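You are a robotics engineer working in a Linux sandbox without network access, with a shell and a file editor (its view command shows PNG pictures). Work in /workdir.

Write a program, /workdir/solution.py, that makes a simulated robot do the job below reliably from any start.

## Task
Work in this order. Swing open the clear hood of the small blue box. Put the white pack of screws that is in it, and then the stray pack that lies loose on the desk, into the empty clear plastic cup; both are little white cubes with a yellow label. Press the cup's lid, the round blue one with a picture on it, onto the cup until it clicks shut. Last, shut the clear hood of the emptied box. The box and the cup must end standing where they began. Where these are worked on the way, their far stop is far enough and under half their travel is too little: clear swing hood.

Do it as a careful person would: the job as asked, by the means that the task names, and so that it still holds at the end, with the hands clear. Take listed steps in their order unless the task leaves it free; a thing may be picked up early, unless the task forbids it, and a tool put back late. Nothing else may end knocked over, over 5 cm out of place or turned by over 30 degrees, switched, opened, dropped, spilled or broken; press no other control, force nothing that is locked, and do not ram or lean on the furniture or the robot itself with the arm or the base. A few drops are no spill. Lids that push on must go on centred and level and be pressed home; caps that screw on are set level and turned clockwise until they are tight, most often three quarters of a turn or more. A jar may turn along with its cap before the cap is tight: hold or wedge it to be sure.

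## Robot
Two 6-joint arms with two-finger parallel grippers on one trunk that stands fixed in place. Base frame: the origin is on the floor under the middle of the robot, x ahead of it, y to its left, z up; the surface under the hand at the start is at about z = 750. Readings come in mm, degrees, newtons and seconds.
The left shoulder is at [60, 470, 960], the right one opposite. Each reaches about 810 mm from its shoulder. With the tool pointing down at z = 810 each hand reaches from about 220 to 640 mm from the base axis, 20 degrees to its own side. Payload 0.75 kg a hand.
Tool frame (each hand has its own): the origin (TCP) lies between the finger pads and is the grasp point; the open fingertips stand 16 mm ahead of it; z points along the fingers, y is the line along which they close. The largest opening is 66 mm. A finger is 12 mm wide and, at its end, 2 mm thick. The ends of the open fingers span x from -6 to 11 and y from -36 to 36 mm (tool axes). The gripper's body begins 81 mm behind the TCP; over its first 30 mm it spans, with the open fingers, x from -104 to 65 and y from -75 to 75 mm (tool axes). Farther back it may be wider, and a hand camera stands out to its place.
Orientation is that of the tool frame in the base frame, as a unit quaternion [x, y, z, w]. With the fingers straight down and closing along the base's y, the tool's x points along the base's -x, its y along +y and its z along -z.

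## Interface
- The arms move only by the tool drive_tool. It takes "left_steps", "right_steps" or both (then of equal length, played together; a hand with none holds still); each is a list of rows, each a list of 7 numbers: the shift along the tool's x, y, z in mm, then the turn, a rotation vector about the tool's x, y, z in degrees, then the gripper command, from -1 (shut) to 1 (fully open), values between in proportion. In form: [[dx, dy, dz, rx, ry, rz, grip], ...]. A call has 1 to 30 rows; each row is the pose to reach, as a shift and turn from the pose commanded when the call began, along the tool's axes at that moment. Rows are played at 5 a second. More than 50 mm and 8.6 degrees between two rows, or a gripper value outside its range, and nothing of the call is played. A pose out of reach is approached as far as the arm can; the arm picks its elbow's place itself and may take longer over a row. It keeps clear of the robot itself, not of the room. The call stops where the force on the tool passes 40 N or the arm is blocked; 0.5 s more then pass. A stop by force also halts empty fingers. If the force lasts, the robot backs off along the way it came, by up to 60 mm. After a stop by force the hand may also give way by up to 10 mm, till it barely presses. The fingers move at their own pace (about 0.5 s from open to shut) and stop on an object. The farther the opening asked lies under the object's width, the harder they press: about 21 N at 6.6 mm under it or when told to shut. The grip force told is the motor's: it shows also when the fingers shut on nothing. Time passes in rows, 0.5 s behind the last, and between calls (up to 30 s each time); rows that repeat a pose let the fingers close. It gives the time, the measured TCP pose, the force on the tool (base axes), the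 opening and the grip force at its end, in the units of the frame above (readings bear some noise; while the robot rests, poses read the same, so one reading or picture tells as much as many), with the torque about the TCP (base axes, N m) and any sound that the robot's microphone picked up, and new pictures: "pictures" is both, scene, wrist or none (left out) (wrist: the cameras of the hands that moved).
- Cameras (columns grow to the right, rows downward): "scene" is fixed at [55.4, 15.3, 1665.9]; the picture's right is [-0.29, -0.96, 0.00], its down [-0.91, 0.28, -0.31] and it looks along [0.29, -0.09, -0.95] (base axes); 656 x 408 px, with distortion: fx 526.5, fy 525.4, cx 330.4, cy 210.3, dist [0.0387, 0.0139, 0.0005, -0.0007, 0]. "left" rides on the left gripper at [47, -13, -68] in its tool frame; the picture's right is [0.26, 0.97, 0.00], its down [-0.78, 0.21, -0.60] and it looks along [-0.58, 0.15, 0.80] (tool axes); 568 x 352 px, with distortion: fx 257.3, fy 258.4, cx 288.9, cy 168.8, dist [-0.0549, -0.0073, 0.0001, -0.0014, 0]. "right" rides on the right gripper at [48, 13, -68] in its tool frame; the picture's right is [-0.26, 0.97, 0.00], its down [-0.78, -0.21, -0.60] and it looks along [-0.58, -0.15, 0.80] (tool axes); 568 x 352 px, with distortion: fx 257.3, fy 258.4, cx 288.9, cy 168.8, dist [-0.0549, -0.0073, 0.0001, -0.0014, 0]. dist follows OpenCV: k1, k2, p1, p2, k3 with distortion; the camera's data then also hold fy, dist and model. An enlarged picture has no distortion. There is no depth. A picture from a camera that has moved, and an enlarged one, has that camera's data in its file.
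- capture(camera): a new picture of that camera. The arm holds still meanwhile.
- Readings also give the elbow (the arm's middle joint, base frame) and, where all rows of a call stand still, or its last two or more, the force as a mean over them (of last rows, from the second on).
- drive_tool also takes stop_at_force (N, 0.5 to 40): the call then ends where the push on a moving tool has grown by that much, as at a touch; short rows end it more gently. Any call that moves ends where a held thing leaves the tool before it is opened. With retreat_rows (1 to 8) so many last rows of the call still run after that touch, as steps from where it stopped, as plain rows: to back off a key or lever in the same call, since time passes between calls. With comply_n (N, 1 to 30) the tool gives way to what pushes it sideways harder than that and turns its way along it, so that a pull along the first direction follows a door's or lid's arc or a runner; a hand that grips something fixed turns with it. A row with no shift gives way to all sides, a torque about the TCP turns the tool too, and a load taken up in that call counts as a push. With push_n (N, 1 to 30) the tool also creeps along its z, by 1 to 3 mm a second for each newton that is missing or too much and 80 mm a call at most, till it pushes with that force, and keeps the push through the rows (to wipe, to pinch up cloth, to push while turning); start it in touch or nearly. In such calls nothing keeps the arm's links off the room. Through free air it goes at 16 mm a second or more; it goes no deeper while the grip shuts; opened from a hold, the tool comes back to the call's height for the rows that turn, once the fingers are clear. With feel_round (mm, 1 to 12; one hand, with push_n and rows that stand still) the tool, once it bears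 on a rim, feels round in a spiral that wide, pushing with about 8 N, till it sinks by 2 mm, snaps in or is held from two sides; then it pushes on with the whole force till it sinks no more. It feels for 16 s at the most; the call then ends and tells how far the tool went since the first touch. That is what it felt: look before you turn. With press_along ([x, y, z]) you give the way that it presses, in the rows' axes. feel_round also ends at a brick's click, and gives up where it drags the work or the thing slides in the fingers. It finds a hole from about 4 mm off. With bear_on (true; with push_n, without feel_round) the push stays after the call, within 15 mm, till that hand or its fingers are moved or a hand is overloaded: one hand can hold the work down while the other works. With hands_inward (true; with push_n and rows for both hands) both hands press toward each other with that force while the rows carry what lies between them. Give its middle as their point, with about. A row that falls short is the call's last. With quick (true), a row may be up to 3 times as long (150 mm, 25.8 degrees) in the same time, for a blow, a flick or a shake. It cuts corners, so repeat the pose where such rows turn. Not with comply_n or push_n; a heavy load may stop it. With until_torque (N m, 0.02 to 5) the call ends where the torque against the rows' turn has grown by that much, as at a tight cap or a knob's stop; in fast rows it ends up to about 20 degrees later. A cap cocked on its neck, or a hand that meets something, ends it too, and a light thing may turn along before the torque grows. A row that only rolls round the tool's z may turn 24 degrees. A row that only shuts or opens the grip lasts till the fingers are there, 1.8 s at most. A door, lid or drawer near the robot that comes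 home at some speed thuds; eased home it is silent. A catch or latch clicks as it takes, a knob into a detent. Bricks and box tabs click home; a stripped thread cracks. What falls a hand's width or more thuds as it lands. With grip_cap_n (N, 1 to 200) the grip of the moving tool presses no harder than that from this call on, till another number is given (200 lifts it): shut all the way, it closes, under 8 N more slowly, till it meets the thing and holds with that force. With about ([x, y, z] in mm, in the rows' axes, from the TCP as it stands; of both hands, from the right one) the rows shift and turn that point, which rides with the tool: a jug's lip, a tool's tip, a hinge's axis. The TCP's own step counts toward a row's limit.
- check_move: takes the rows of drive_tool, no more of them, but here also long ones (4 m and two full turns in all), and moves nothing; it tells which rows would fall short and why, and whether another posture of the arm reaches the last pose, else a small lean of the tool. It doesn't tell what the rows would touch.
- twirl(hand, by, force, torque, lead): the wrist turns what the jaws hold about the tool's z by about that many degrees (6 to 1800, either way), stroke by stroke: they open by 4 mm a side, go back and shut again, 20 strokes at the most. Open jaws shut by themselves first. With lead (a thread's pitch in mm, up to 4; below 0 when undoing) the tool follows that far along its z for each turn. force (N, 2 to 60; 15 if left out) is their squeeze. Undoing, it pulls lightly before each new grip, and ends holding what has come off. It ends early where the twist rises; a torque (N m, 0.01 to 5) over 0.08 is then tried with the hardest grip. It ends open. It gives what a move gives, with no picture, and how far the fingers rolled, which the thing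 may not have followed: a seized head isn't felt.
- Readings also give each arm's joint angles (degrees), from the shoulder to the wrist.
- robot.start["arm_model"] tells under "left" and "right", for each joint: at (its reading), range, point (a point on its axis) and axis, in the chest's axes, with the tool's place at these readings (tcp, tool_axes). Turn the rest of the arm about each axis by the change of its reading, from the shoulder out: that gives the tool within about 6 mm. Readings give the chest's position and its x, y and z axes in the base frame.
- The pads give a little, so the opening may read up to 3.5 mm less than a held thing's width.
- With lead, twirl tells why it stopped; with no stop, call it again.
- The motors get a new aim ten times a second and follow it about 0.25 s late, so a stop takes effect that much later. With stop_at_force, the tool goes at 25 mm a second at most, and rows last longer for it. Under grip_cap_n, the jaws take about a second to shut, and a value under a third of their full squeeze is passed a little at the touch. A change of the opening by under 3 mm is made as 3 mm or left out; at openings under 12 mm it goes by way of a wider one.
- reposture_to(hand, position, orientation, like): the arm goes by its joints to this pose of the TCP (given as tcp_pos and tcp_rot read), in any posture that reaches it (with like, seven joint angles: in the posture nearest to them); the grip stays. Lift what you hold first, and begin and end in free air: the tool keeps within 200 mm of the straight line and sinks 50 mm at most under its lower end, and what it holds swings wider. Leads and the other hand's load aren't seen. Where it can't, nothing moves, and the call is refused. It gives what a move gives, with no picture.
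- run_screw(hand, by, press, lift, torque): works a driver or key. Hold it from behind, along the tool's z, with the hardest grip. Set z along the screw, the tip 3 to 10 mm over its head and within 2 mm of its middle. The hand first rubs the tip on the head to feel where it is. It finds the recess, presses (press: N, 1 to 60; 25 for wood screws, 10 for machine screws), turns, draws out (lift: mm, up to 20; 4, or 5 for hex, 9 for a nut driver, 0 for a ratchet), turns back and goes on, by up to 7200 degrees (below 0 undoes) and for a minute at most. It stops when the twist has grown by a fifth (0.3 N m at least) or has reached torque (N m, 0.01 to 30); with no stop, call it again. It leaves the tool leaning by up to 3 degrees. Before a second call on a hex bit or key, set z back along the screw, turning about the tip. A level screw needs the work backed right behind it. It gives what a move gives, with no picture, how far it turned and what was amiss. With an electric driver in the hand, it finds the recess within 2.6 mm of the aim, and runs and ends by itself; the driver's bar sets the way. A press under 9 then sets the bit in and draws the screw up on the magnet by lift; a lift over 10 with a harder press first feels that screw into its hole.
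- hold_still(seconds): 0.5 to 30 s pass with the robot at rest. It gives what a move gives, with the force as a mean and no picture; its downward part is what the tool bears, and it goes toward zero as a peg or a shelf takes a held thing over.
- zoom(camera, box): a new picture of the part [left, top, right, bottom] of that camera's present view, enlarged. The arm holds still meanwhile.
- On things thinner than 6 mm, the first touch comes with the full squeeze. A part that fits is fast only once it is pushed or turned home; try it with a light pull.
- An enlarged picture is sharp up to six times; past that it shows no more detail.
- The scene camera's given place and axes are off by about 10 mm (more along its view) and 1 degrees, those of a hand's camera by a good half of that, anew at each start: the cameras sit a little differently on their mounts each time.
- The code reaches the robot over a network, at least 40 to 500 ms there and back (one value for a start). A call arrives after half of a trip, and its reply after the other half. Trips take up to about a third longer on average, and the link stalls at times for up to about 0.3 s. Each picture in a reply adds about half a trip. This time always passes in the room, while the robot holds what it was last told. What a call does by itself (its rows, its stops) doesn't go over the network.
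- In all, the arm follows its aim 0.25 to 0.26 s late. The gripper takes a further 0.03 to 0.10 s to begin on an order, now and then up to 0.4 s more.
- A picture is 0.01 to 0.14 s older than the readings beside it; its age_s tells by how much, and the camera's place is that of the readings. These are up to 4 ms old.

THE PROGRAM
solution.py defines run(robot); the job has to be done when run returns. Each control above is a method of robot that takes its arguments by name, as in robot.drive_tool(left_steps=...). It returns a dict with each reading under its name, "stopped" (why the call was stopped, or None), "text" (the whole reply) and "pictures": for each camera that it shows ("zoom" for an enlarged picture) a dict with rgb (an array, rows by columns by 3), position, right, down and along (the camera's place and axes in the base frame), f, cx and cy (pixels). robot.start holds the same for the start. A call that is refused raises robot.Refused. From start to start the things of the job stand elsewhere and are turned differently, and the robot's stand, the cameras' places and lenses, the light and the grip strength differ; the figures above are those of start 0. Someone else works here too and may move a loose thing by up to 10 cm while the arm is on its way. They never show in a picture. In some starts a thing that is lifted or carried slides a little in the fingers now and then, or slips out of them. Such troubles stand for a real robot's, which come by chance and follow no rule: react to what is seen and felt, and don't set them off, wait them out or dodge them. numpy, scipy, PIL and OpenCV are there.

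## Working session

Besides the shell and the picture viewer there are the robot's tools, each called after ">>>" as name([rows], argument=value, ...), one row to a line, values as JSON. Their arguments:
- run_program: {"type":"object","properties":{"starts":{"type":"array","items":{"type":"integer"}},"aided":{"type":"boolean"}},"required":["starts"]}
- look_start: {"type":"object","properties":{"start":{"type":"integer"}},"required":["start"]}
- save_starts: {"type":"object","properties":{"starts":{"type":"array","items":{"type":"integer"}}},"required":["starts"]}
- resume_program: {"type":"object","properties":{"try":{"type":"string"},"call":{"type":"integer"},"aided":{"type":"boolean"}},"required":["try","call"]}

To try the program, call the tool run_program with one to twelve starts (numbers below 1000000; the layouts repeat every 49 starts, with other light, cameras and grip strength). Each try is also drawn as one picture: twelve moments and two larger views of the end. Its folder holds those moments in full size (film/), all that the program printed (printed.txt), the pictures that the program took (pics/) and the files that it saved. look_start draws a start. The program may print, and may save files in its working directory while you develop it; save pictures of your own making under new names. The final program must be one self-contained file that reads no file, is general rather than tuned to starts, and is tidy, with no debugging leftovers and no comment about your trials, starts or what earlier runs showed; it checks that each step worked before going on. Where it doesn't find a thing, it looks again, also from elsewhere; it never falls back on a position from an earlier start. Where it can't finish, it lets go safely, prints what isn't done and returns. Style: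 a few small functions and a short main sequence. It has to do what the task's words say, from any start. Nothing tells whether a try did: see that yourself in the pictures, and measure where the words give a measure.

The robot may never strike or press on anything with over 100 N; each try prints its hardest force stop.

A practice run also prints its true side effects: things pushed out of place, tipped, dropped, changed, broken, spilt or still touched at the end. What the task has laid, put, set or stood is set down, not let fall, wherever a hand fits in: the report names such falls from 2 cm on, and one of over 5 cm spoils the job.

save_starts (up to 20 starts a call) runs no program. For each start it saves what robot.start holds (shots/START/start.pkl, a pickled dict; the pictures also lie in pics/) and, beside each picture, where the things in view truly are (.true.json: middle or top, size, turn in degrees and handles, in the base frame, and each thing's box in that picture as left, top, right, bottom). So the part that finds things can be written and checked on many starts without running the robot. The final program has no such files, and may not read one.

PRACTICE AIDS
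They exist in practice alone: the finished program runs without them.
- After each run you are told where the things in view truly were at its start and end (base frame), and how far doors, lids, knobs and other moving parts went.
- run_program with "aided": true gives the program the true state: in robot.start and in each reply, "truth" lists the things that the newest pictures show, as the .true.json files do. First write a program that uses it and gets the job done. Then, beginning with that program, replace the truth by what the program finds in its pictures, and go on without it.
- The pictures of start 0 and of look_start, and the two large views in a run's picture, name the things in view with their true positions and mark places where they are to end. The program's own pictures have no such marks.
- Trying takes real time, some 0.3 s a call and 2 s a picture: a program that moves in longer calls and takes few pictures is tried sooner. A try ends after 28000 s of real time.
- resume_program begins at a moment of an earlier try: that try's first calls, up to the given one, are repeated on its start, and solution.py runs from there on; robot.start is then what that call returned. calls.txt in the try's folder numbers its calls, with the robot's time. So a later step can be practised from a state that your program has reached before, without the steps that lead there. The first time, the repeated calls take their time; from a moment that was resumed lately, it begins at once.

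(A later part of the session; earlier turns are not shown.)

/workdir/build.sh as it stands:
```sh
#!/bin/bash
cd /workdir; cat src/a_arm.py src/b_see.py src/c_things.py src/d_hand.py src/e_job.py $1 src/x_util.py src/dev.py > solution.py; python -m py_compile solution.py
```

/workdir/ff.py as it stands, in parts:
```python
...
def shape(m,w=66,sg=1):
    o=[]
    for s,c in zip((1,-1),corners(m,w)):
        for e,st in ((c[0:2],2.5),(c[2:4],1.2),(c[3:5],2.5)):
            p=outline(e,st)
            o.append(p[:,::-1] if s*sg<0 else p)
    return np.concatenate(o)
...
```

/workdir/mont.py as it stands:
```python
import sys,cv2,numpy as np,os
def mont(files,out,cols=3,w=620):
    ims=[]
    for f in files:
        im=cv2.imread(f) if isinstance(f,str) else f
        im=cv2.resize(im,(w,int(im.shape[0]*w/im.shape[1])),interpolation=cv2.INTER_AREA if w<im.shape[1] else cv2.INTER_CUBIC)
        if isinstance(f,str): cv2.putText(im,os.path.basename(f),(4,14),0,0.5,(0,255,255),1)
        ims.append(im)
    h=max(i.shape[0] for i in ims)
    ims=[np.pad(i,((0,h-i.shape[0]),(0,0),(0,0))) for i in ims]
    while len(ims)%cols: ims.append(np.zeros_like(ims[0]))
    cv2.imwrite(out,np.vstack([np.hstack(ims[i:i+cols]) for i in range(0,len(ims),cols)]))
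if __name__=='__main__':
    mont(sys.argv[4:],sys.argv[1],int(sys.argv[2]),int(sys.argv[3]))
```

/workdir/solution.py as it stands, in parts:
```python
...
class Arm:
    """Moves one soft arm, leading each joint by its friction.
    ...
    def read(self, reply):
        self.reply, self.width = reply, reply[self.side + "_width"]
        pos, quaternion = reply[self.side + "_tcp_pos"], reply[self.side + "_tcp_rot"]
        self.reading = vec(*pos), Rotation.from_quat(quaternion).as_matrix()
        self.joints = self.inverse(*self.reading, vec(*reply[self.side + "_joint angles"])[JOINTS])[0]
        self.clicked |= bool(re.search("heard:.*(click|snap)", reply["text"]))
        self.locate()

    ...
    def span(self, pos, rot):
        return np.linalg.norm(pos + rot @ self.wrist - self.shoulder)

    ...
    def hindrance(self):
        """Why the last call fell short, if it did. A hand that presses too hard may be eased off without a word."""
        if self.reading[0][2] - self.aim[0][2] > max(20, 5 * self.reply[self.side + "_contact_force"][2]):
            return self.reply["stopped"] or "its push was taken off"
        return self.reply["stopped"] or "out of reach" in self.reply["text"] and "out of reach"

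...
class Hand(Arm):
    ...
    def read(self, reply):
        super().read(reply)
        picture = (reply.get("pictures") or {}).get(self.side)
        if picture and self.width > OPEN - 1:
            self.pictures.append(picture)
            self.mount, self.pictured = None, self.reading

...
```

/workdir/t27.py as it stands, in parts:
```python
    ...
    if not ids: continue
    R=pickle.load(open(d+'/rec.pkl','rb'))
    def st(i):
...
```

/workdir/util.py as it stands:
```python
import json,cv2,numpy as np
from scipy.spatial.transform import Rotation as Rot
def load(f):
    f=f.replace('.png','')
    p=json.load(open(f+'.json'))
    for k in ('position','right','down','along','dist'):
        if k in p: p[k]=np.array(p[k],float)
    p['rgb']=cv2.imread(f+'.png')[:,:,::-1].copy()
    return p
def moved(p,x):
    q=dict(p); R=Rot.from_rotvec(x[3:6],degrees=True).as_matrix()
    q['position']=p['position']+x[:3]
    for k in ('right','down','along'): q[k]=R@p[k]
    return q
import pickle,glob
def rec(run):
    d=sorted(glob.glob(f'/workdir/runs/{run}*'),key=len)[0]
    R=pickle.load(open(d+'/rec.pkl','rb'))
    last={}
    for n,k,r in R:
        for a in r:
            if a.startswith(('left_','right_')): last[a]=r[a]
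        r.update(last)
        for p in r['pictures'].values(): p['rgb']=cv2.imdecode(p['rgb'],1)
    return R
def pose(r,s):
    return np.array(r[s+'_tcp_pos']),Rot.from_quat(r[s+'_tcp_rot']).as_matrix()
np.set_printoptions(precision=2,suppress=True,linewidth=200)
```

View /workdir/v/a.png

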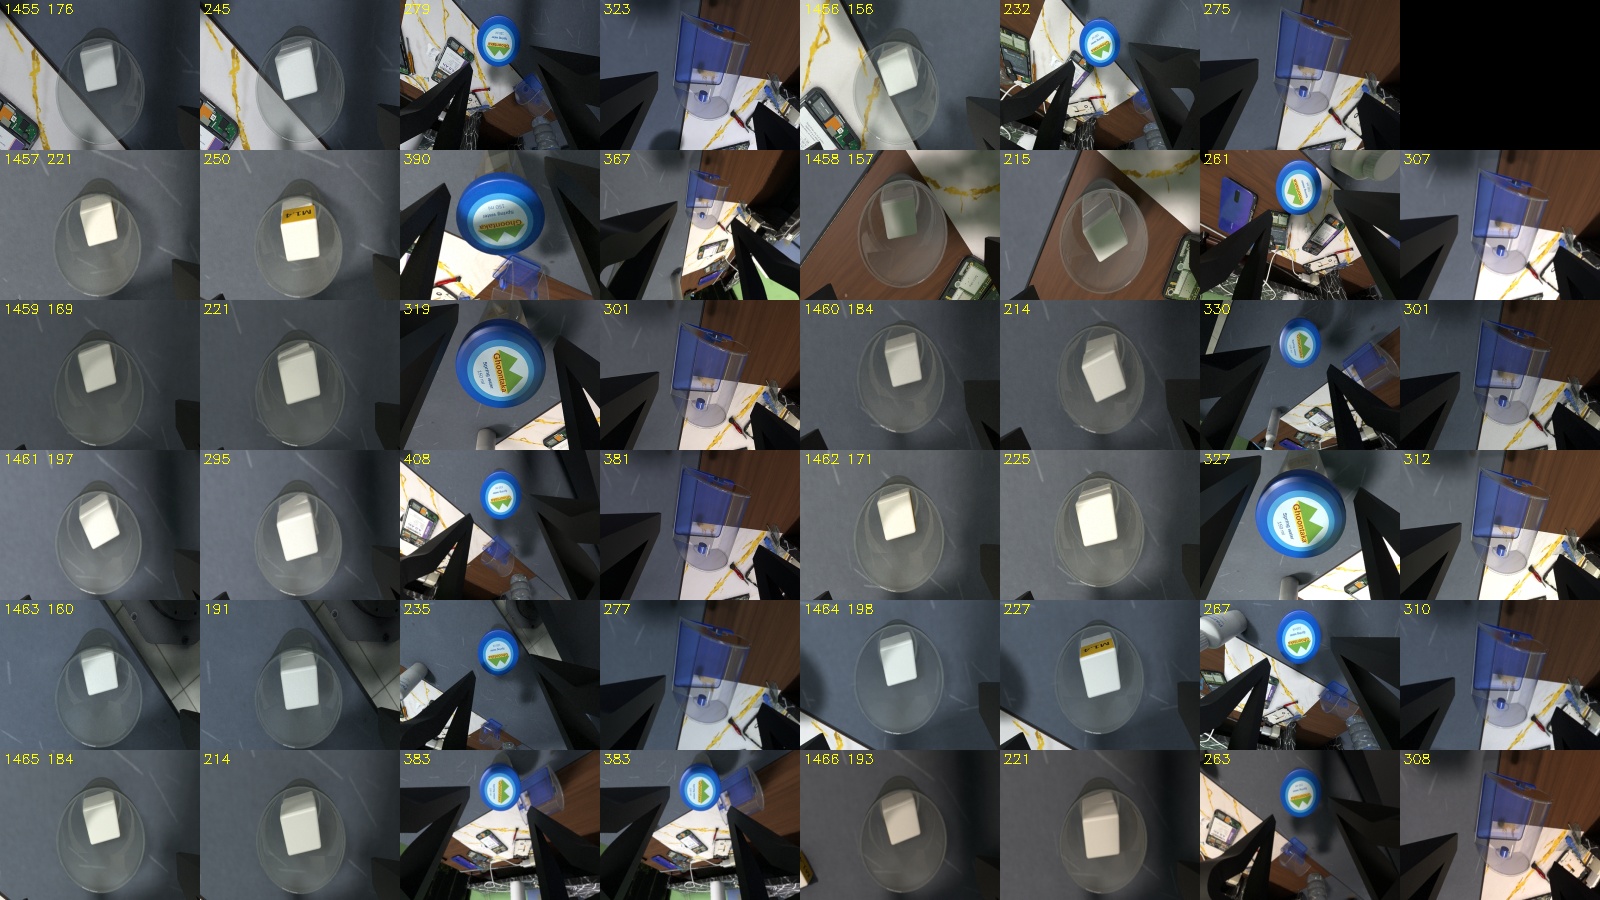

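```bash
cd /workdir && ls runs/071_start1456/pics | grep png | tr '\n' ' ' | cut -c1-1500; echo; head -c 600 runs/071_start1456/calls.txt; echo; python - <<'E'
import glob,os,cv2
from mont import mont
d='/workdir/runs/071_start1456/pics'
Z=sorted(glob.glob(d+'/*_zoom.png'),key=lambda z:int(os.path.basename(z).split('_')[0]))
Z=[z for z in Z if 150<=int(os.path.basename(z).split('_')[0])<=235]
ims=[]
for z in Z:
    im=cv2.resize(cv2.imread(z),(240,180)); cv2.putText(im,os.path.basename(z)[:3],(3,15),0,.5,(0,255,255),1); ims.append(im)
mont(ims,'v/a.png',7,220)
E
```

```text
000_left.png 000_right.png 000_scene.png 001_left.png 003_left.png 005_right.png 007_right.png 009_scene.png 010_zoom.png 011_zoom.png 012_zoom.png 013_zoom.png 014_zoom.png 015_zoom.png 016_zoom.png 017_zoom.png 018_left.png 020_left.png 022_zoom.png 024_left.png 027_zoom.png 029_left.png 031_left.png 033_right.png 035_right.png 037_zoom.png 038_right.png 039_right.png 046_zoom.png 050_zoom.png 068_zoom.png 079_zoom.png 090_zoom.png 096_zoom.png 098_zoom.png 099_zoom.png 103_zoom.png 129_zoom.png 131_zoom.png 133_zoom.png 146_zoom.png 148_zoom.png 155_zoom.png 156_zoom.png 162_zoom.png 164_zoom.png 167_zoom.png 177_zoom.png 179_zoom.png 186_zoom.png 188_zoom.png 190_zoom.png 192_zoom.png 196_zoom.png 198_zoom.png 201_zoom.png 209_zoom.png 222_zoom.png 232_zoom.png 237_scene.png 238_zoom.png 242_zoom.png 245_zoom.png 253_zoom.png 260_zoom.png 275_zoom.png 281_scene.png 282_zoom.png 

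1 5.3 s drive_tool
2 8.7 s drive_tool
3 9.9 s drive_tool
4 12.8 s drive_tool
5 16.4 s drive_tool
6 17.6 s drive_tool
7 17.8 s capture
8 18.1 s zoom
9 18.3 s zoom
10 18.6 s zoom
11 18.9 s zoom
12 19.2 s zoom
13 19.5 s zoom
14 19.7 s zoom
15 20.0 s zoom
16 45.7 s drive_tool
17 49.3 s drive_tool
18 50.4 s drive_tool
19 51.2 s zoom
20 55.4 s drive_tool
21 56.8 s drive_tool
22 57.6 s zoom
23 60.8 s drive_tool
24 65.3 s drive_tool
25 68.5 s drive_tool
26 69.7 s drive_tool
27 73.8 s drive_tool
28 75.2 s drive_tool
29 76.4 s drive_tool
30 77.1 s zoom
31 78.6 s drive_tool
32 82.8 s drive_tool
33 84.0 s
```

View /workdir/v/a.png

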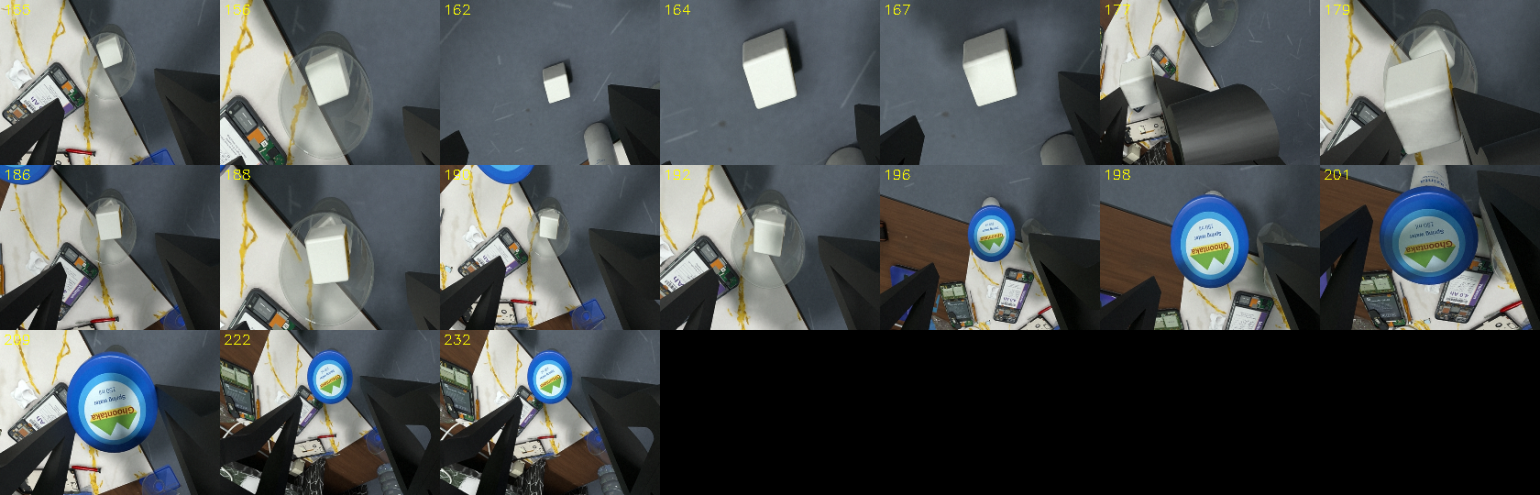

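```bash
cd /workdir; ./build.sh
```

```text
(no output)
```

>>> run_program(starts=[1457,1465,1466], aided=true)

```text
start 1457: the program ran to its end; ended at 611 s after 294 calls; force stops 0; side effects: none; picture: runs/072_start1457/film.png
truly, at the start (base frame, mm): clear swing hood middle [518.0, 75.0, 803.0], turned to -0.0 degrees (shut 0.0, open 72.0); sealed pack of screws middle [517.0, 75.0, 765.0], turned -90.0 degrees; clear water cup middle [404.0, -4.0, 795.0], turned 136.0 degrees; sealed pack of screws middle [393.0, -276.0, 761.0], turned 57.0 degrees; blue bottle cap middle [588.0, 279.0, 1061.0], turned -50.0 degrees; blue cup lid middle [480.0, -250.0, 863.0], turned -90.0 degrees; blue swing-hood box middle [529.0, 75.0, 772.0], turned -90.0 degrees; large water bottle middle [588.0, 279.0, 907.0], turned -50.0 degrees; white talc bottle middle [480.0, -250.0, 803.0], turned -90.0 degrees; red precision screwdriver middle [659.0, -46.0, 754.0], turned -131.0 degrees; loudspeaker module middle [584.0, -168.0, 755.0], turned -87.0 degrees
truly, at the end (base frame, mm): clear swing hood middle [520.0, 76.0, 803.0], turned to -0.0 degrees (shut 0.0, open 72.0); clear water cup middle [402.0, -4.0, 795.0], turned 144.0 degrees; blue bottle cap middle [588.0, 279.0, 1061.0], turned -50.0 degrees; large water bottle middle [588.0, 279.0, 907.0], turned -50.0 degrees; black head mount plate middle [574.0, -495.0, 758.0], turned -86.0 degrees; short side strap middle [572.0, -459.0, 757.0]; white talc bottle cap middle [480.0, -250.0, 855.0], turned -90.0 degrees
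truly, parts that move: clear swing hood turns from 0 (shut) to 72 (open) degrees: -0 at the start, -0 to 72 on the way, -0 at the end; watch bracelet end turns from 0 (shut) to 100 (open) degrees: -0 at the start, -0 to -0 on the way, -0 at the end
Done.

start 1465: the program ran to its end; ended at 651 s after 346 calls; force stops 1, the hardest at 40 N; side effects: none; picture: runs/072_start1465/film.png
truly, at the start (base frame, mm): clear swing hood middle [518.0, 75.0, 803.0], turned to -0.0 degrees (shut 0.0, open 72.0); sealed pack of screws middle [517.0, 75.0, 765.0], turned -90.0 degrees; clear water cup middle [438.0, 30.0, 795.0], turned -109.0 degrees; sealed pack of screws middle [321.0, -161.0, 761.0], turned 159.0 degrees; blue cup lid middle [480.0, -250.0, 863.0], turned -90.0 degrees; blue bottle cap middle [588.0, 279.0, 1061.0], turned -50.0 degrees; large water bottle middle [588.0, 279.0, 907.0], turned -50.0 degrees; white talc bottle middle [480.0, -250.0, 803.0], turned -90.0 degrees; blue swing-hood box middle [529.0, 75.0, 772.0], turned -90.0 degrees; loudspeaker module middle [584.0, -168.0, 755.0], turned -87.0 degrees
truly, at the end (base frame, mm): clear swing hood middle [517.0, 75.0, 803.0], turned to -0.0 degrees (shut 0.0, open 72.0); sealed pack of screws middle [442.0, 28.0, 780.0], turned -133.0 degrees; clear water cup middle [441.0, 28.0, 795.0], turned -121.0 degrees; blue bottle cap middle [588.0, 279.0, 1061.0], turned -50.0 degrees; large water bottle middle [588.0, 279.0, 907.0], turned -50.0 degrees; black head mount plate middle [574.0, -494.0, 758.0], turned -86.0 degrees; short side strap middle [572.0, -459.0, 757.0]; white talc bottle cap middle [480.0, -250.0, 855.0], turned -90.0 degrees
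truly, parts that move: clear swing hood turns from 0 (shut) to 72 (open) degrees: -0 at the start, -0 to 72 on the way, -0 at the end; watch bracelet end turns from 0 (shut) to 100 (open) degrees: -0 at the start, -0 to -0 on the way, -0 at the end
Trouble: the left arm was stopped: stopped in row 3 (left hand): the force on the tool passed its limit at 40 N (the readings are from after the stop); the commanded pose is now the measured one
Done.

start 1466: the program ran to its end; ended at 618 s after 308 calls; force stops 0; side effects: none; picture: runs/072_start1466/film.png
truly, at the start (base frame, mm): clear swing hood middle [418.0, 75.0, 803.0], turned to -0.0 degrees (shut 0.0, open 72.0); sealed pack of screws middle [417.0, 75.0, 765.0], turned -90.0 degrees; clear water cup middle [266.0, -64.0, 795.0], turned -105.0 degrees; sealed pack of screws middle [380.0, -111.0, 761.0], turned -118.0 degrees; blue bottle cap middle [488.0, 279.0, 1061.0], turned -50.0 degrees; blue cup lid middle [380.0, -250.0, 863.0], turned -90.0 degrees; large water bottle middle [488.0, 279.0, 907.0], turned -50.0 degrees; blue swing-hood box middle [429.0, 75.0, 772.0], turned -90.0 degrees; white talc bottle middle [380.0, -250.0, 803.0], turned -90.0 degrees; steel wristwatch middle [682.0, 63.0, 899.0], turned -62.0 degrees; loudspeaker module middle [484.0, -168.0, 755.0], turned -87.0 degrees; red precision screwdriver middle [559.0, -46.0, 754.0], turned -131.0 degrees; watch bracelet end middle [710.0, 78.0, 897.0], turned to -0.0 degrees (shut 0.0, open 100.0); small black screwdriver middle [604.0, 43.0, 753.0], turned 58.0 degrees; white phone battery middle [533.0, -146.0, 755.0], turned -87.0 degrees; blue pry stick middle [623.0, 15.0, 753.0], turned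 -120.0 degrees
truly, at the end (base frame, mm): clear swing hood middle [419.0, 70.0, 803.0], turned to -0.0 degrees (shut 0.0, open 72.0); sealed pack of screws middle [270.0, -65.0, 781.0], turned 61.0 degrees; clear water cup middle [269.0, -65.0, 795.0], turned -106.0 degrees; sealed pack of screws middle [272.0, -66.0, 803.0], turned -148.0 degrees; blue bottle cap middle [488.0, 279.0, 1061.0], turned -50.0 degrees; large water bottle middle [488.0, 279.0, 907.0], turned -50.0 degrees; black head mount plate middle [474.0, -494.0, 758.0], turned -86.0 degrees; short side strap middle [472.0, -459.0, 757.0]; black head strap middle [518.0, -496.0, 759.0]; light blue taped cable middle [486.0, -653.0, 713.0]; white talc bottle cap middle [380.0, -250.0, 855.0], turned -90.0 degrees; warmer switch middle [437.0, 714.0, 783.0], slid to -0.0 (shut 0.0, open 16.0); white talc bottle middle [380.0, -250.0, 803.0], turned -90.0 degrees
truly, parts that move: clear swing hood turns from 0 (shut) to 72 (open) degrees: -0 at the start, -0 to 72 on the way, -0 at the end; watch bracelet end turns from 0 (shut) to 100 (open) degrees: -0 at the start, -0 to -0 on the way, -0 at the end; warmer switch slides from 0 (shut) to 16 (open) mm: -0 at the start, -0 to -0 on the way, -0 at the end
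Trouble: the pack is not where it was
Done.
```

```bash
cd /workdir && cp bak/solution_071.py solution.py; grep -an -B12 -A3 "STOPPED" runs/072_start1465/log.txt | cut -c1-200; echo ------; grep -a -B4 -A2 "left grip 4[01]" runs/072_start1466/log.txt | cut -c1-200; echo -----; grep -a -A6 "grip 0 8" runs/072_start1457/log.txt | cut -c1-170
```

```text
311-[271] left sight shut cup [384.7 -50.6 843.3] [-0.8 -0.2  0. ] [] 0.85
312-[271]    -> [384.7 -50.4 843. ] off [-0.2  0.2 -0.1 -3.4  0.5  4.6] TRUE err [11.7  9.6] 
313-[272] left move [364.2 -38.6 867.3] err [1.2 0.5 0.4] [0.2 0.  0. ] F [-13.2  26.3   0.1] w 66.0
314-[273] left move [364.2 -38.6 849.3] err [ 1.8 -3.2  3.5] [-0.5 -0.4 -0.2] F [ 4.5 -6.6  6.9] w 66.0
315-[274] left move [364.2 -38.6 849.3] err [-0.  -0.5 -2.8] [-0.1  0.   0.3] F [ 12.9 -24.6   0.6] w 66.0
316-[275] left move [364.2 -38.6 849.3] err [-0.7  0.2 -2.9] [0.1 0.2 0.1] F [ 1.  -2.2 -6.3] w 66.0
317-[276] left move [364.2 -38.6 849.3] err [-1.2  0.9 -2.4] [0.5 0.3 0. ] F [-4.8  8.3 -7.1] w 66.0
318-[277] left sight shut cup [385.  -50.  843.3] [-0.6 -0.2  0. ] [] 0.8
319-[277]    -> [384.9 -49.7 843. ] off [-0.2  0.3 -0.3 -3.4  0.7  4.6] TRUE err [11.9 10.3] 
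320-[278] left move [385.2 -49.9 849.3] err [-1.3  0.4  0.8] [ 0.2  0.2 -0.1] F [-17.5  28.6   0.1] w 66.0
321-[279] left grip 0 8 -> 61.5 6.4
322-[280] left move [386.2 -51.4 865.2] err [ 2.2 -0.6  6.1] [-0.4 -0.5  0.3] F [-11.9  19.3  -6.1] w 61.5
323:[281] STOPPED stopped in row 3 (left hand): the force on the tool passed its limit at 40 N (the readings are from after the stop); the commanded pose is now the measured one
324-[281] TROUBLE the left arm was stopped: stopped in row 3 (left hand): the force on the tool passed its limit at 40 N (the readings are from after the stop); the commanded pose is now the measured 
325-[282] left move [394.  -42.8 850.2] err [-0.6 -1.3 -0. ] [-0.2 -0.1  0.2] F [-0.9  1.4  5.6] w 61.5
326-[283] left grip 66.0 200 -> 66.0 0.1
------
[91] left move [334.   82.9 930. ] err [-0.5  2.  -1.2] [0.1 0.1 0.4] F [ 0.4  0.2 -9.4] w 25.2
[94] left swing [275.6  97.1 930. ] err [1.1 0.2 3.9] low 923.82
[95] left move [275.6  97.1 798.1] err [ 2.2 -0.   2.2] [-0.1 -0.5  0.3] F [-6.5  6.6  7.5] w 25.2
[96] left move [275.6  97.1 773.1] err [ 1.  -1.9  0.7] [ 0.1 -0.4  0. ] F [-4.9  7.9  9.4] w 25.2
[97] left grip 41.2 200 -> 41.1 0.0
[98] left move [276.7  94.2 813.6] err [ 0.1 -0.   0.5] [ 0.3  0.3 -0.1] F [  8.7  -7.5 -11. ] w 41.1
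[99] left move [276.8  94.2 930. ] err [-2.6 -0.4  0.3] [-0.1  0.2 -0.4] F [-0.3 -1.1 -8.9] w 66.0
--
[156] left move [308.9 153.6 930. ] err [-3.7  0.  -1.5] [ 0.   0.5 -0.5] F [ 0.2 -0.1 -8.8] w 25.2
[157] left swing [272.5  63.8 930. ] err [ 0.9 -0.9 -1.1] low 927.41
[158] left move [272.5  63.8 803.9] err [ 1.1 -0.6  0.7] [ 0.1 -0.1 -0. ] F [ 2.3 -1.   5.7] w 25.2
[159] left move [272.5  63.8 778.9] err [ 0.4 -0.6  0.4] [-0.  -0.1  0. ] F [ 1.6 -2.6  6. ] w 25.2
[160] left grip 41.2 200 -> 41.1 0.1
[161] left move [273.2  63.4 818.4] err [-0.5 -1.2 -2.3] [ 0.4  0.1 -0.2] F [-1.   0.8 -9.7] w 41.1
[162] left move [272.7  62.2 930. ] err [-0.7  0.5 -0.1] [0.2 0.1 0.1] F [ 0.4 -0.5 -8.9] w 66.0
-----
[43] right grip 0 8 -> 52.6 5.4
[44] right move [410.5  -6.7 860.8] err [ 0.5  0.7 -2.2] [-0.2 -0.1  0.2] F [-6.7 -7.8 -6.7] w 52.6
[45] right move [376.2 -68.8 860.8] err [-1.2 -0.3 -3.6] [-0.2  0.   0.1] F [15.2 19.5 -2.2] w 52.6
[46] right move [376.2 -68.8 845.8] err [1.1 0.6 2.9] [ 0.4 -0.3  0.1] F [2.5 3.6 6.1] w 52.6
[47] right grip 66.0 200 -> 65.6 0.0
[48] right move [364.5 -89.5 847.2] err [ 1.2 -0.2 -0.2] [0.  0.1 0.2] F [13.3 17.4 -3.6] w 65.6
[49] right move [365.8 -89.6 887. ] err [-0.3 -0.8 -1.3] [ 0.2 -0.3 -0.5] F [ 1.9  0.9 -8.1] w 65.6
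--
[280] right grip 0 8 -> 61.9 5.7
[281] right move [360.5 -70.4 864.7] err [-1.  -0.6 -4.1] [-0.4  0.3  0.2] F [-0.5 -1.3 -9.4] w 61.9
[282] right move [404.5 -13.2 864.7] err [-0.2  0.8 -0.1] [ 0.1  0.1 -0.2] F [-15.  -20.3  -1.4] w 61.9
[283] right move [404.5 -13.2 849.7] err [ 1.  -0.  -0.8] [ 0.1 -0.2 -0.2] F [ 8.4 11.4  8.1] w 62.1
[284] right grip 66.0 200 -> 65.9 0.1
[285] right move [392.6 -35.9 846.8] err [-0.8 -0.4 -3.3] [-0.4  0.5  0.1] F [14.7 20.5 -4.1] w 65.9
[286] right move [391.9 -36.2 883.4] err [ 0.4 -0.8 -2.7] [-0.4 -0.   0.2] F [-0.1 -2.3 -9. ] w 65.9
```

View /workdir/runs/071_start1466/film.png

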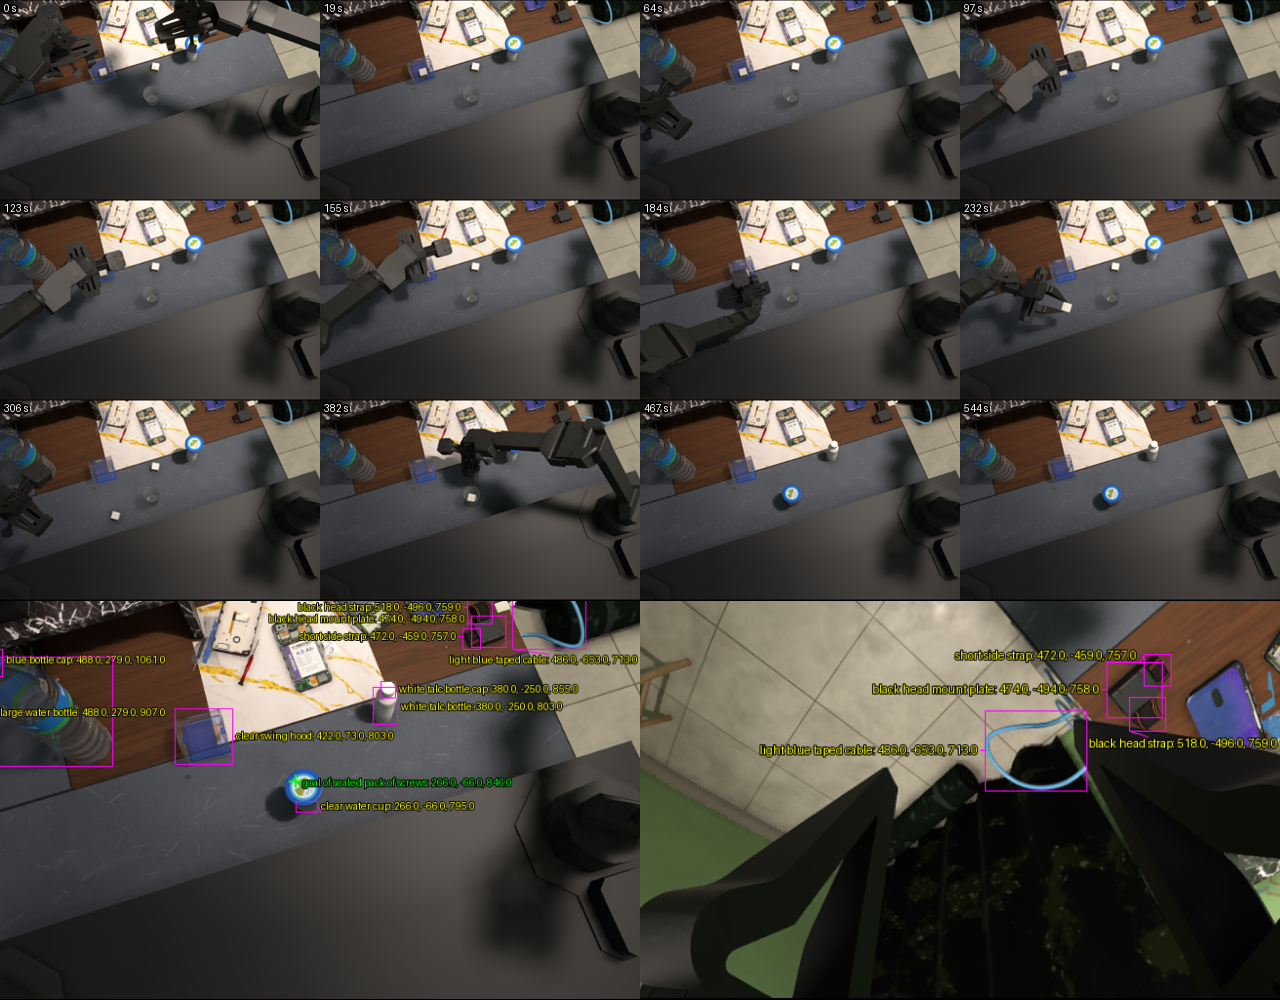

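```bash
cd /workdir && cat > t55.py <<'E'
import sys,glob,re,os
from dv import *
import solution as S
class Rb: pass
for d in sorted(glob.glob('runs/0[67]*_start*')):
    if not os.path.exists(d+'/log.txt') or d<'runs/063': continue
    log=open(d+'/log.txt').read()
    ev=[(int(m[1]),m[2]) for m in re.finditer(r'\[(\d+)\] (\w+) grip 0 8 ',log)]
    if not ev: continue
    import pickle
    R=pickle.load(open(d+'/rec.pkl','rb')); rb=Rb(); rb.start=R[0][2]
    for i,side in ev:
        a=S.Arm(rb,side); out=[]
        for k in (i,i+1,i+2,i+3):
            r=R[k][2]
            if side+'_tcp_pos' not in r: continue
            a.read(r); out.append((a.span(*a.reading),np.linalg.norm(r[side+'_contact_force']),bool(r['stopped'])))
        pitch=-np.degrees(np.arcsin(a.rot[2,0]))
        print(d[5:],side[0],'pitch %.0f'%pitch,' '.join('%.0f/%.0fN%s'%(s,f,'!'*st) for s,f,st in out))
E
python t55.py | sort -k5 | awk '{m=0; for(i=5;i<=NF;i++){split($i,a,"/"); if(a[1]>m)m=a[1]} print m,$0}' | sort -n | tail -32; python t55.py | wc -l
```

```text
527 069_start1373 r pitch 3 524/19N 527/10N 499/24N 497/8N
529 068_start1373 r pitch 2 498/16N 501/10N 529/24N 527/13N
529 069_start1373 r pitch 2 499/17N 501/10N 529/24N 527/8N
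549 072_start1457 r pitch 11 476/9N 478/10N 549/25N 546/16N
550 070_start1452 l pitch 20 389/11N 391/10N 550/24N 549/5N
554 064_start1323 r pitch -2 527/20N 529/9N 554/18N 553/5N
556 063_start1320 r pitch 0 553/15N 556/9N 518/23N 514/8N
556 063_start1320 r pitch 1 515/9N 518/9N 556/24N 553/6N
558 063_start1298 r pitch 32 476/12N 477/10N 558/29N 557/8N
561 063_start1307 r pitch 1 559/5N 561/9N 547/27N 545/7N
565 072_start1465 r pitch 21 564/16N 565/27N 452/20N 449/8N
566 064_start1338 r pitch 1 563/14N 566/8N 558/11N 554/6N
567 064_start1338 r pitch 1 553/17N 556/8N 567/23N 565/6N
569 063_start1323 l pitch 19 399/6N 401/10N 569/32N 567/7N
571 064_start1323 l pitch 20 400/7N 401/11N 571/31N 569/10N
571 067_start1364 l pitch 1 569/14N 571/21N 481/21N 478/5N
576 067_start1364 l pitch -0 478/15N 483/9N 576/30N 573/8N
577 069_start1334 r pitch 3 482/4N 484/10N 577/9N 575/7N
578 064_start1334 r pitch 3 480/5N 482/10N 578/29N 575/10N
581 063_start1307 l pitch 13 578/4N 581/8N 530/24N 528/7N
581 063_start1307 l pitch 2 564/10N 566/9N 581/20N 579/6N
581 069_start1334 r pitch 2 578/9N 581/7N 488/18N 484/8N
581 070_start1454 l pitch 1 564/9N 568/9N 581/29N 580/15N
582 063_start1298 r pitch 23 580/17N 582/10N 500/24N 496/5N
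582 064_start1334 r pitch 2 579/12N 582/9N 486/20N 483/7N
582 070_start1454 l pitch 3 579/8N 582/8N 568/31N 564/24N
584 063_start1263 l pitch 2 490/8N 493/9N 584/31N 582/5N
584 070_start1452 l pitch 11 583/27N 584/11N 431/18N 427/6N
585 063_start1263 l pitch -1 582/9N 585/12N 495/22N 491/6N
588 072_start1465 l pitch 11 586/7N 588/9N 554/32N 551/4N
590 072_start1457 r pitch 1 588/18N 590/12N 520/25N 518/8N
594 072_start1465 l pitch 10 590/16N 594/23N 590/37N! 587/6N
38
```

```bash
cd /workdir && ls runs/071_start1466/film; awk '$2>205 && $2<300' runs/071_start1466/calls.txt | tr '\n' ';' | cut -c1-1500; ls runs/071_start1466/pics | grep png | awk -F_ '$1>95 && $1<160' | tr '\n' ' '
```

```text
00_0s.png
01_19s.png
02_64s.png
03_97s.png
04_123s.png
05_155s.png
06_184s.png
07_232s.png
08_306s.png
09_382s.png
10_467s.png
11_544s.png
93 208.2 s drive_tool;94 210.3 s drive_tool;95 212.4 s drive_tool;96 215.2 s drive_tool;97 217.8 s drive_tool;98 219.4 s drive_tool;99 221.5 s drive_tool;100 223.6 s drive_tool;101 226.4 s drive_tool;102 229.0 s drive_tool;103 231.7 s drive_tool;104 233.7 s drive_tool;105 235.8 s drive_tool;106 237.4 s drive_tool;107 239.7 s drive_tool;108 242.2 s drive_tool;109 248.9 s drive_tool;110 250.1 s drive_tool;111 253.8 s drive_tool;112 254.8 s drive_tool;113 255.0 s capture;114 255.2 s zoom;115 255.5 s zoom;116 255.7 s zoom;117 255.9 s zoom;118 256.2 s zoom;119 256.4 s zoom;120 256.6 s zoom;121 256.9 s zoom;122 290.2 s drive_tool;123 293.3 s drive_tool;124 294.3 s drive_tool;125 294.5 s zoom;126 297.7 s drive_tool;127 299.2 s drive_tool;128 299.3 s zoom;
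099_zoom.png 102_zoom.png 103_zoom.png 106_zoom.png 140_scene.png 141_zoom.png 142_zoom.png 143_zoom.png 144_zoom.png 145_zoom.png 146_zoom.png 147_zoom.png 148_zoom.png 153_zoom.png 156_zoom.png 
```

```bash
cd /workdir && python - <<'E'
import cv2,glob,os
from mont import mont
d='runs/071_start1466/'
a=cv2.imread(d+'film/07_232s.png'); print(a.shape)
h,w=a.shape[:2]
ims=[cv2.resize(a[int(.3*h):int(.75*h),int(.1*w):int(.5*w)],(520,390),interpolation=cv2.INTER_CUBIC)]
for n in ('103','106'): ims.append(cv2.resize(cv2.imread(d+'pics/%s_zoom.png'%n),(520,390)))
mont(ims,'v/a.png',3,520)
E
awk '$1>=80 && $1<=113' runs/071_start1466/calls.txt | tr '\n' ';'; echo; sed -n '/\[8[0-9]\]/p' runs/072_start1466/log.txt | cut -c1-170
```

```text
(400, 640, 3)
80 174.9 s drive_tool;81 175.1 s zoom;82 176.7 s zoom;83 179.3 s drive_tool;84 180.8 s drive_tool;85 180.9 s zoom;86 182.4 s drive_tool;87 184.5 s drive_tool;88 187.5 s drive_tool;89 191.2 s drive_tool;90 193.1 s drive_tool;91 194.8 s drive_tool;92 201.6 s drive_tool;93 208.2 s drive_tool;94 210.3 s drive_tool;95 212.4 s drive_tool;96 215.2 s drive_tool;97 217.8 s drive_tool;98 219.4 s drive_tool;99 221.5 s drive_tool;100 223.6 s drive_tool;101 226.4 s drive_tool;102 229.0 s drive_tool;103 231.7 s drive_tool;104 233.7 s drive_tool;105 235.8 s drive_tool;106 237.4 s drive_tool;107 239.7 s drive_tool;108 242.2 s drive_tool;109 248.9 s drive_tool;110 250.1 s drive_tool;111 253.8 s drive_tool;112 254.8 s drive_tool;113 255.0 s capture;
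[80] left move [353.1  81.3 848.9] err [-0.   1.9 -1.4] [0.4 0.4 0.3] F [-6.7 11.7  3.5] w 65.6
[81] left sight box [407.   80.9 757.3] [-0.7  0.1  1.3] [73.] 0.56
[81]    -> [407.5  82.4 758. ] off [-0.3 -0.4  0.7 -2.6  2.3  4.7] TRUE err [-3.5  8.4] 72.0
[82] left sight pack [400.6  82.7 774.5] [-1.6 -1.   0.8] [] 0.85
[82]    -> [400.6  82.8 775.5] off [-0.3 -0.5  0.7 -2.6  2.3  4.7] TRUE err [-2.4  8.8] 
[82] pack in box -6.88 0.41 -0.4
[83] left move [322.3  81.2 814.6] err [3.4 0.9 1.8] [ 0.   0.1 -0. ] F [ 1.  -0.8  5.7] w 39.8
[84] left move [355.8  81.9 792.8] err [ 2.   2.5 -1.1] [0.5 0.2 0.1] F [-5.2 10.7  7.7] w 39.8
[85] label [-0.2  2.1  0.6] [-0.9 -0.3  0.2] 0.78
[86] left move [362.3  84.2 789. ] err [ 0.3  0.9 -0.3] [0.1 0.1 0.1] F [-4.8 10.8  8.4] w 39.8
[87] left move [384.9  84.6 774.3] err [-0.2 -0.3 -1. ] [0.2 0.1 0.1] F [-4.5  8.8  7.6] w 39.8
[88] left grip 0 16 -> 25.2 14.6
[89] left move [334.6  83.6 809. ] err [ 1.6 -1.2  0. ] [-0.  -0.5  0. ] F [  5.1 -11.9 -10.2] w 25.2
```

View /workdir/v/a.png

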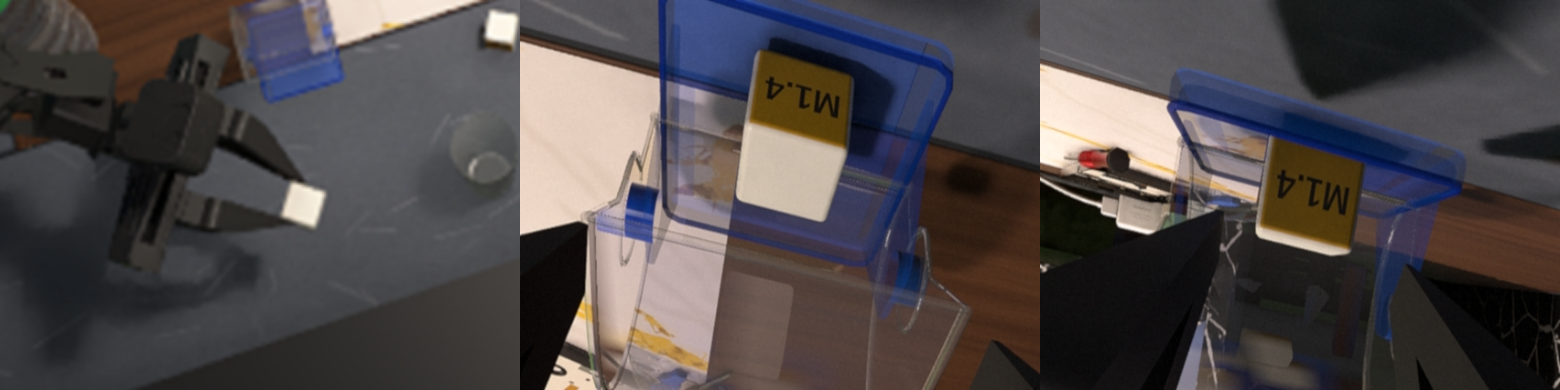

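```bash
cd /workdir && cat > solution.py <<'E'
def run(robot):
    r = robot.capture(camera="left")
    print(r["left_tcp_pos"], r["left_width"], r["left_contact_force"])
    print([(t["centre"], t["tilt"]) for t in r["truth"] if "pack" in t["name"]])
E
```

```text
(no output)
```

>>> resume_program(try="071_start1466", call=96, aided=true)

```text
start 1466: the program crashed; ended at 216 s after 1 calls; force stops 0; side effects: spare screws is still touched; picture: runs/073_start1466/film.png
truly, at the start (base frame, mm): clear swing hood middle [418.0, 75.0, 803.0], turned to -0.0 degrees (shut 0.0, open 72.0); sealed pack of screws middle [417.0, 75.0, 765.0], turned -90.0 degrees; clear water cup middle [266.0, -64.0, 795.0], turned -105.0 degrees; sealed pack of screws middle [380.0, -111.0, 761.0], turned -118.0 degrees; blue bottle cap middle [488.0, 279.0, 1061.0], turned -50.0 degrees; blue cup lid middle [380.0, -250.0, 863.0], turned -90.0 degrees; large water bottle middle [488.0, 279.0, 907.0], turned -50.0 degrees; blue swing-hood box middle [429.0, 75.0, 772.0], turned -90.0 degrees; white talc bottle middle [380.0, -250.0, 803.0], turned -90.0 degrees; steel wristwatch middle [682.0, 63.0, 899.0], turned -62.0 degrees; loudspeaker module middle [484.0, -168.0, 755.0], turned -87.0 degrees; red precision screwdriver middle [559.0, -46.0, 754.0], turned -131.0 degrees; watch bracelet end middle [710.0, 78.0, 897.0], turned to -0.0 degrees (shut 0.0, open 100.0); small black screwdriver middle [604.0, 43.0, 753.0], turned 58.0 degrees; white phone battery middle [533.0, -146.0, 755.0], turned -87.0 degrees; blue pry stick middle [623.0, 15.0, 753.0], turned -120.0 degrees
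truly, at the end (base frame, mm): clear swing hood middle [431.0, 70.0, 797.0], turned to 72.0 degrees (shut 0.0, open 72.0); sealed pack of screws middle [270.0, 97.0, 802.0], turned 176.0 degrees; clear water cup middle [266.0, -64.0, 795.0], turned -105.0 degrees; sealed pack of screws middle [380.0, -111.0, 761.0], turned -118.0 degrees; blue swing-hood box middle [424.0, 71.0, 772.0], turned -91.0 degrees; large water bottle middle [488.0, 279.0, 907.0], turned -50.0 degrees; red precision screwdriver middle [559.0, -46.0, 754.0], turned -131.0 degrees; loudspeaker module middle [484.0, -168.0, 755.0], turned -87.0 degrees; small black screwdriver middle [604.0, 43.0, 753.0], turned 58.0 degrees; black head mount plate middle [474.0, -494.0, 758.0], turned -86.0 degrees; blue pry stick middle [623.0, 15.0, 753.0], turned -120.0 degrees; blue bottle cap middle [488.0, 279.0, 1061.0], turned -50.0 degrees; clear tool bag middle [625.0, 19.0, 755.0]; white phone battery middle [533.0, -146.0, 755.0], turned -87.0 degrees; short side strap middle [472.0, -459.0, 757.0]; white talc bottle middle [380.0, -250.0, 803.0], turned -90.0 degrees
truly, parts that move: clear swing hood turns from 0 (shut) to 72 (open) degrees: -0 at the start, -0 to 72 on the way, 72 at the end; watch bracelet end turns from 0 (shut) to 100 (open) degrees: -0 at the start, -0 to -0 on the way, -0 at the end; warmer switch slides from 0 (shut) to 16 (open) mm: -0 at the start, -0 to -0 on the way, -0 at the end
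Traceback (most recent call last):
  File "solution.py", line 3, in run
    print(r["left_tcp_pos"], r["left_width"], r["left_contact_force"])
          ~^^^^^^^^^^^^^^^^
KeyError: 'left_tcp_pos'
```

```bash
cd /workdir && cp bak/solution_071.py solution.py; ls -d runs/07[3-9]*; grep -a "^\[9[4-7]\]" runs/072_start1466/log.txt | cut -c1-120; python - <<'E'
import pickle
R=pickle.load(open('/workdir/runs/072_start1466/rec.pkl','rb'))
for i in (95,96): r=R[i][2]; print(r['left_tcp_pos'],[(t["centre"], t["tilt"]) for t in r["truth"] if "pack" in t["name"]])
E
```

```text
runs/073_start1466
[94] left swing [275.6  97.1 930. ] err [1.1 0.2 3.9] low 923.82
[95] left move [275.6  97.1 798.1] err [ 2.2 -0.   2.2] [-0.1 -0.5  0.3] F [-6.5  6.6  7.5] w 25.2
[96] left move [275.6  97.1 773.1] err [ 1.  -1.9  0.7] [ 0.1 -0.4  0. ] F [-4.9  7.9  9.4] w 25.2
[97] left grip 41.2 200 -> 41.1 0.0
[287.1, 96.4, 796.6] [([280.0, 74.0, 789.0], 7), ([380.0, -111.0, 761.0], 0)]
[285.5, 95.1, 769.3] [([278.0, 73.0, 763.0], 7), ([380.0, -111.0, 761.0], 0)]
```

```bash
cd /workdir && cp bak/solution_071.py solution.py && md5sum solution.py; python -c "print([s%49 for s in (1467,1468,1469,1470,1472,1477,1480,1484,1487,1491,1495,1500)])"
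```

```text
0fa9c0f15f855a6b38d9f21479aeeccf  solution.py
[46, 47, 48, 0, 2, 7, 10, 14, 17, 21, 25, 30]
```

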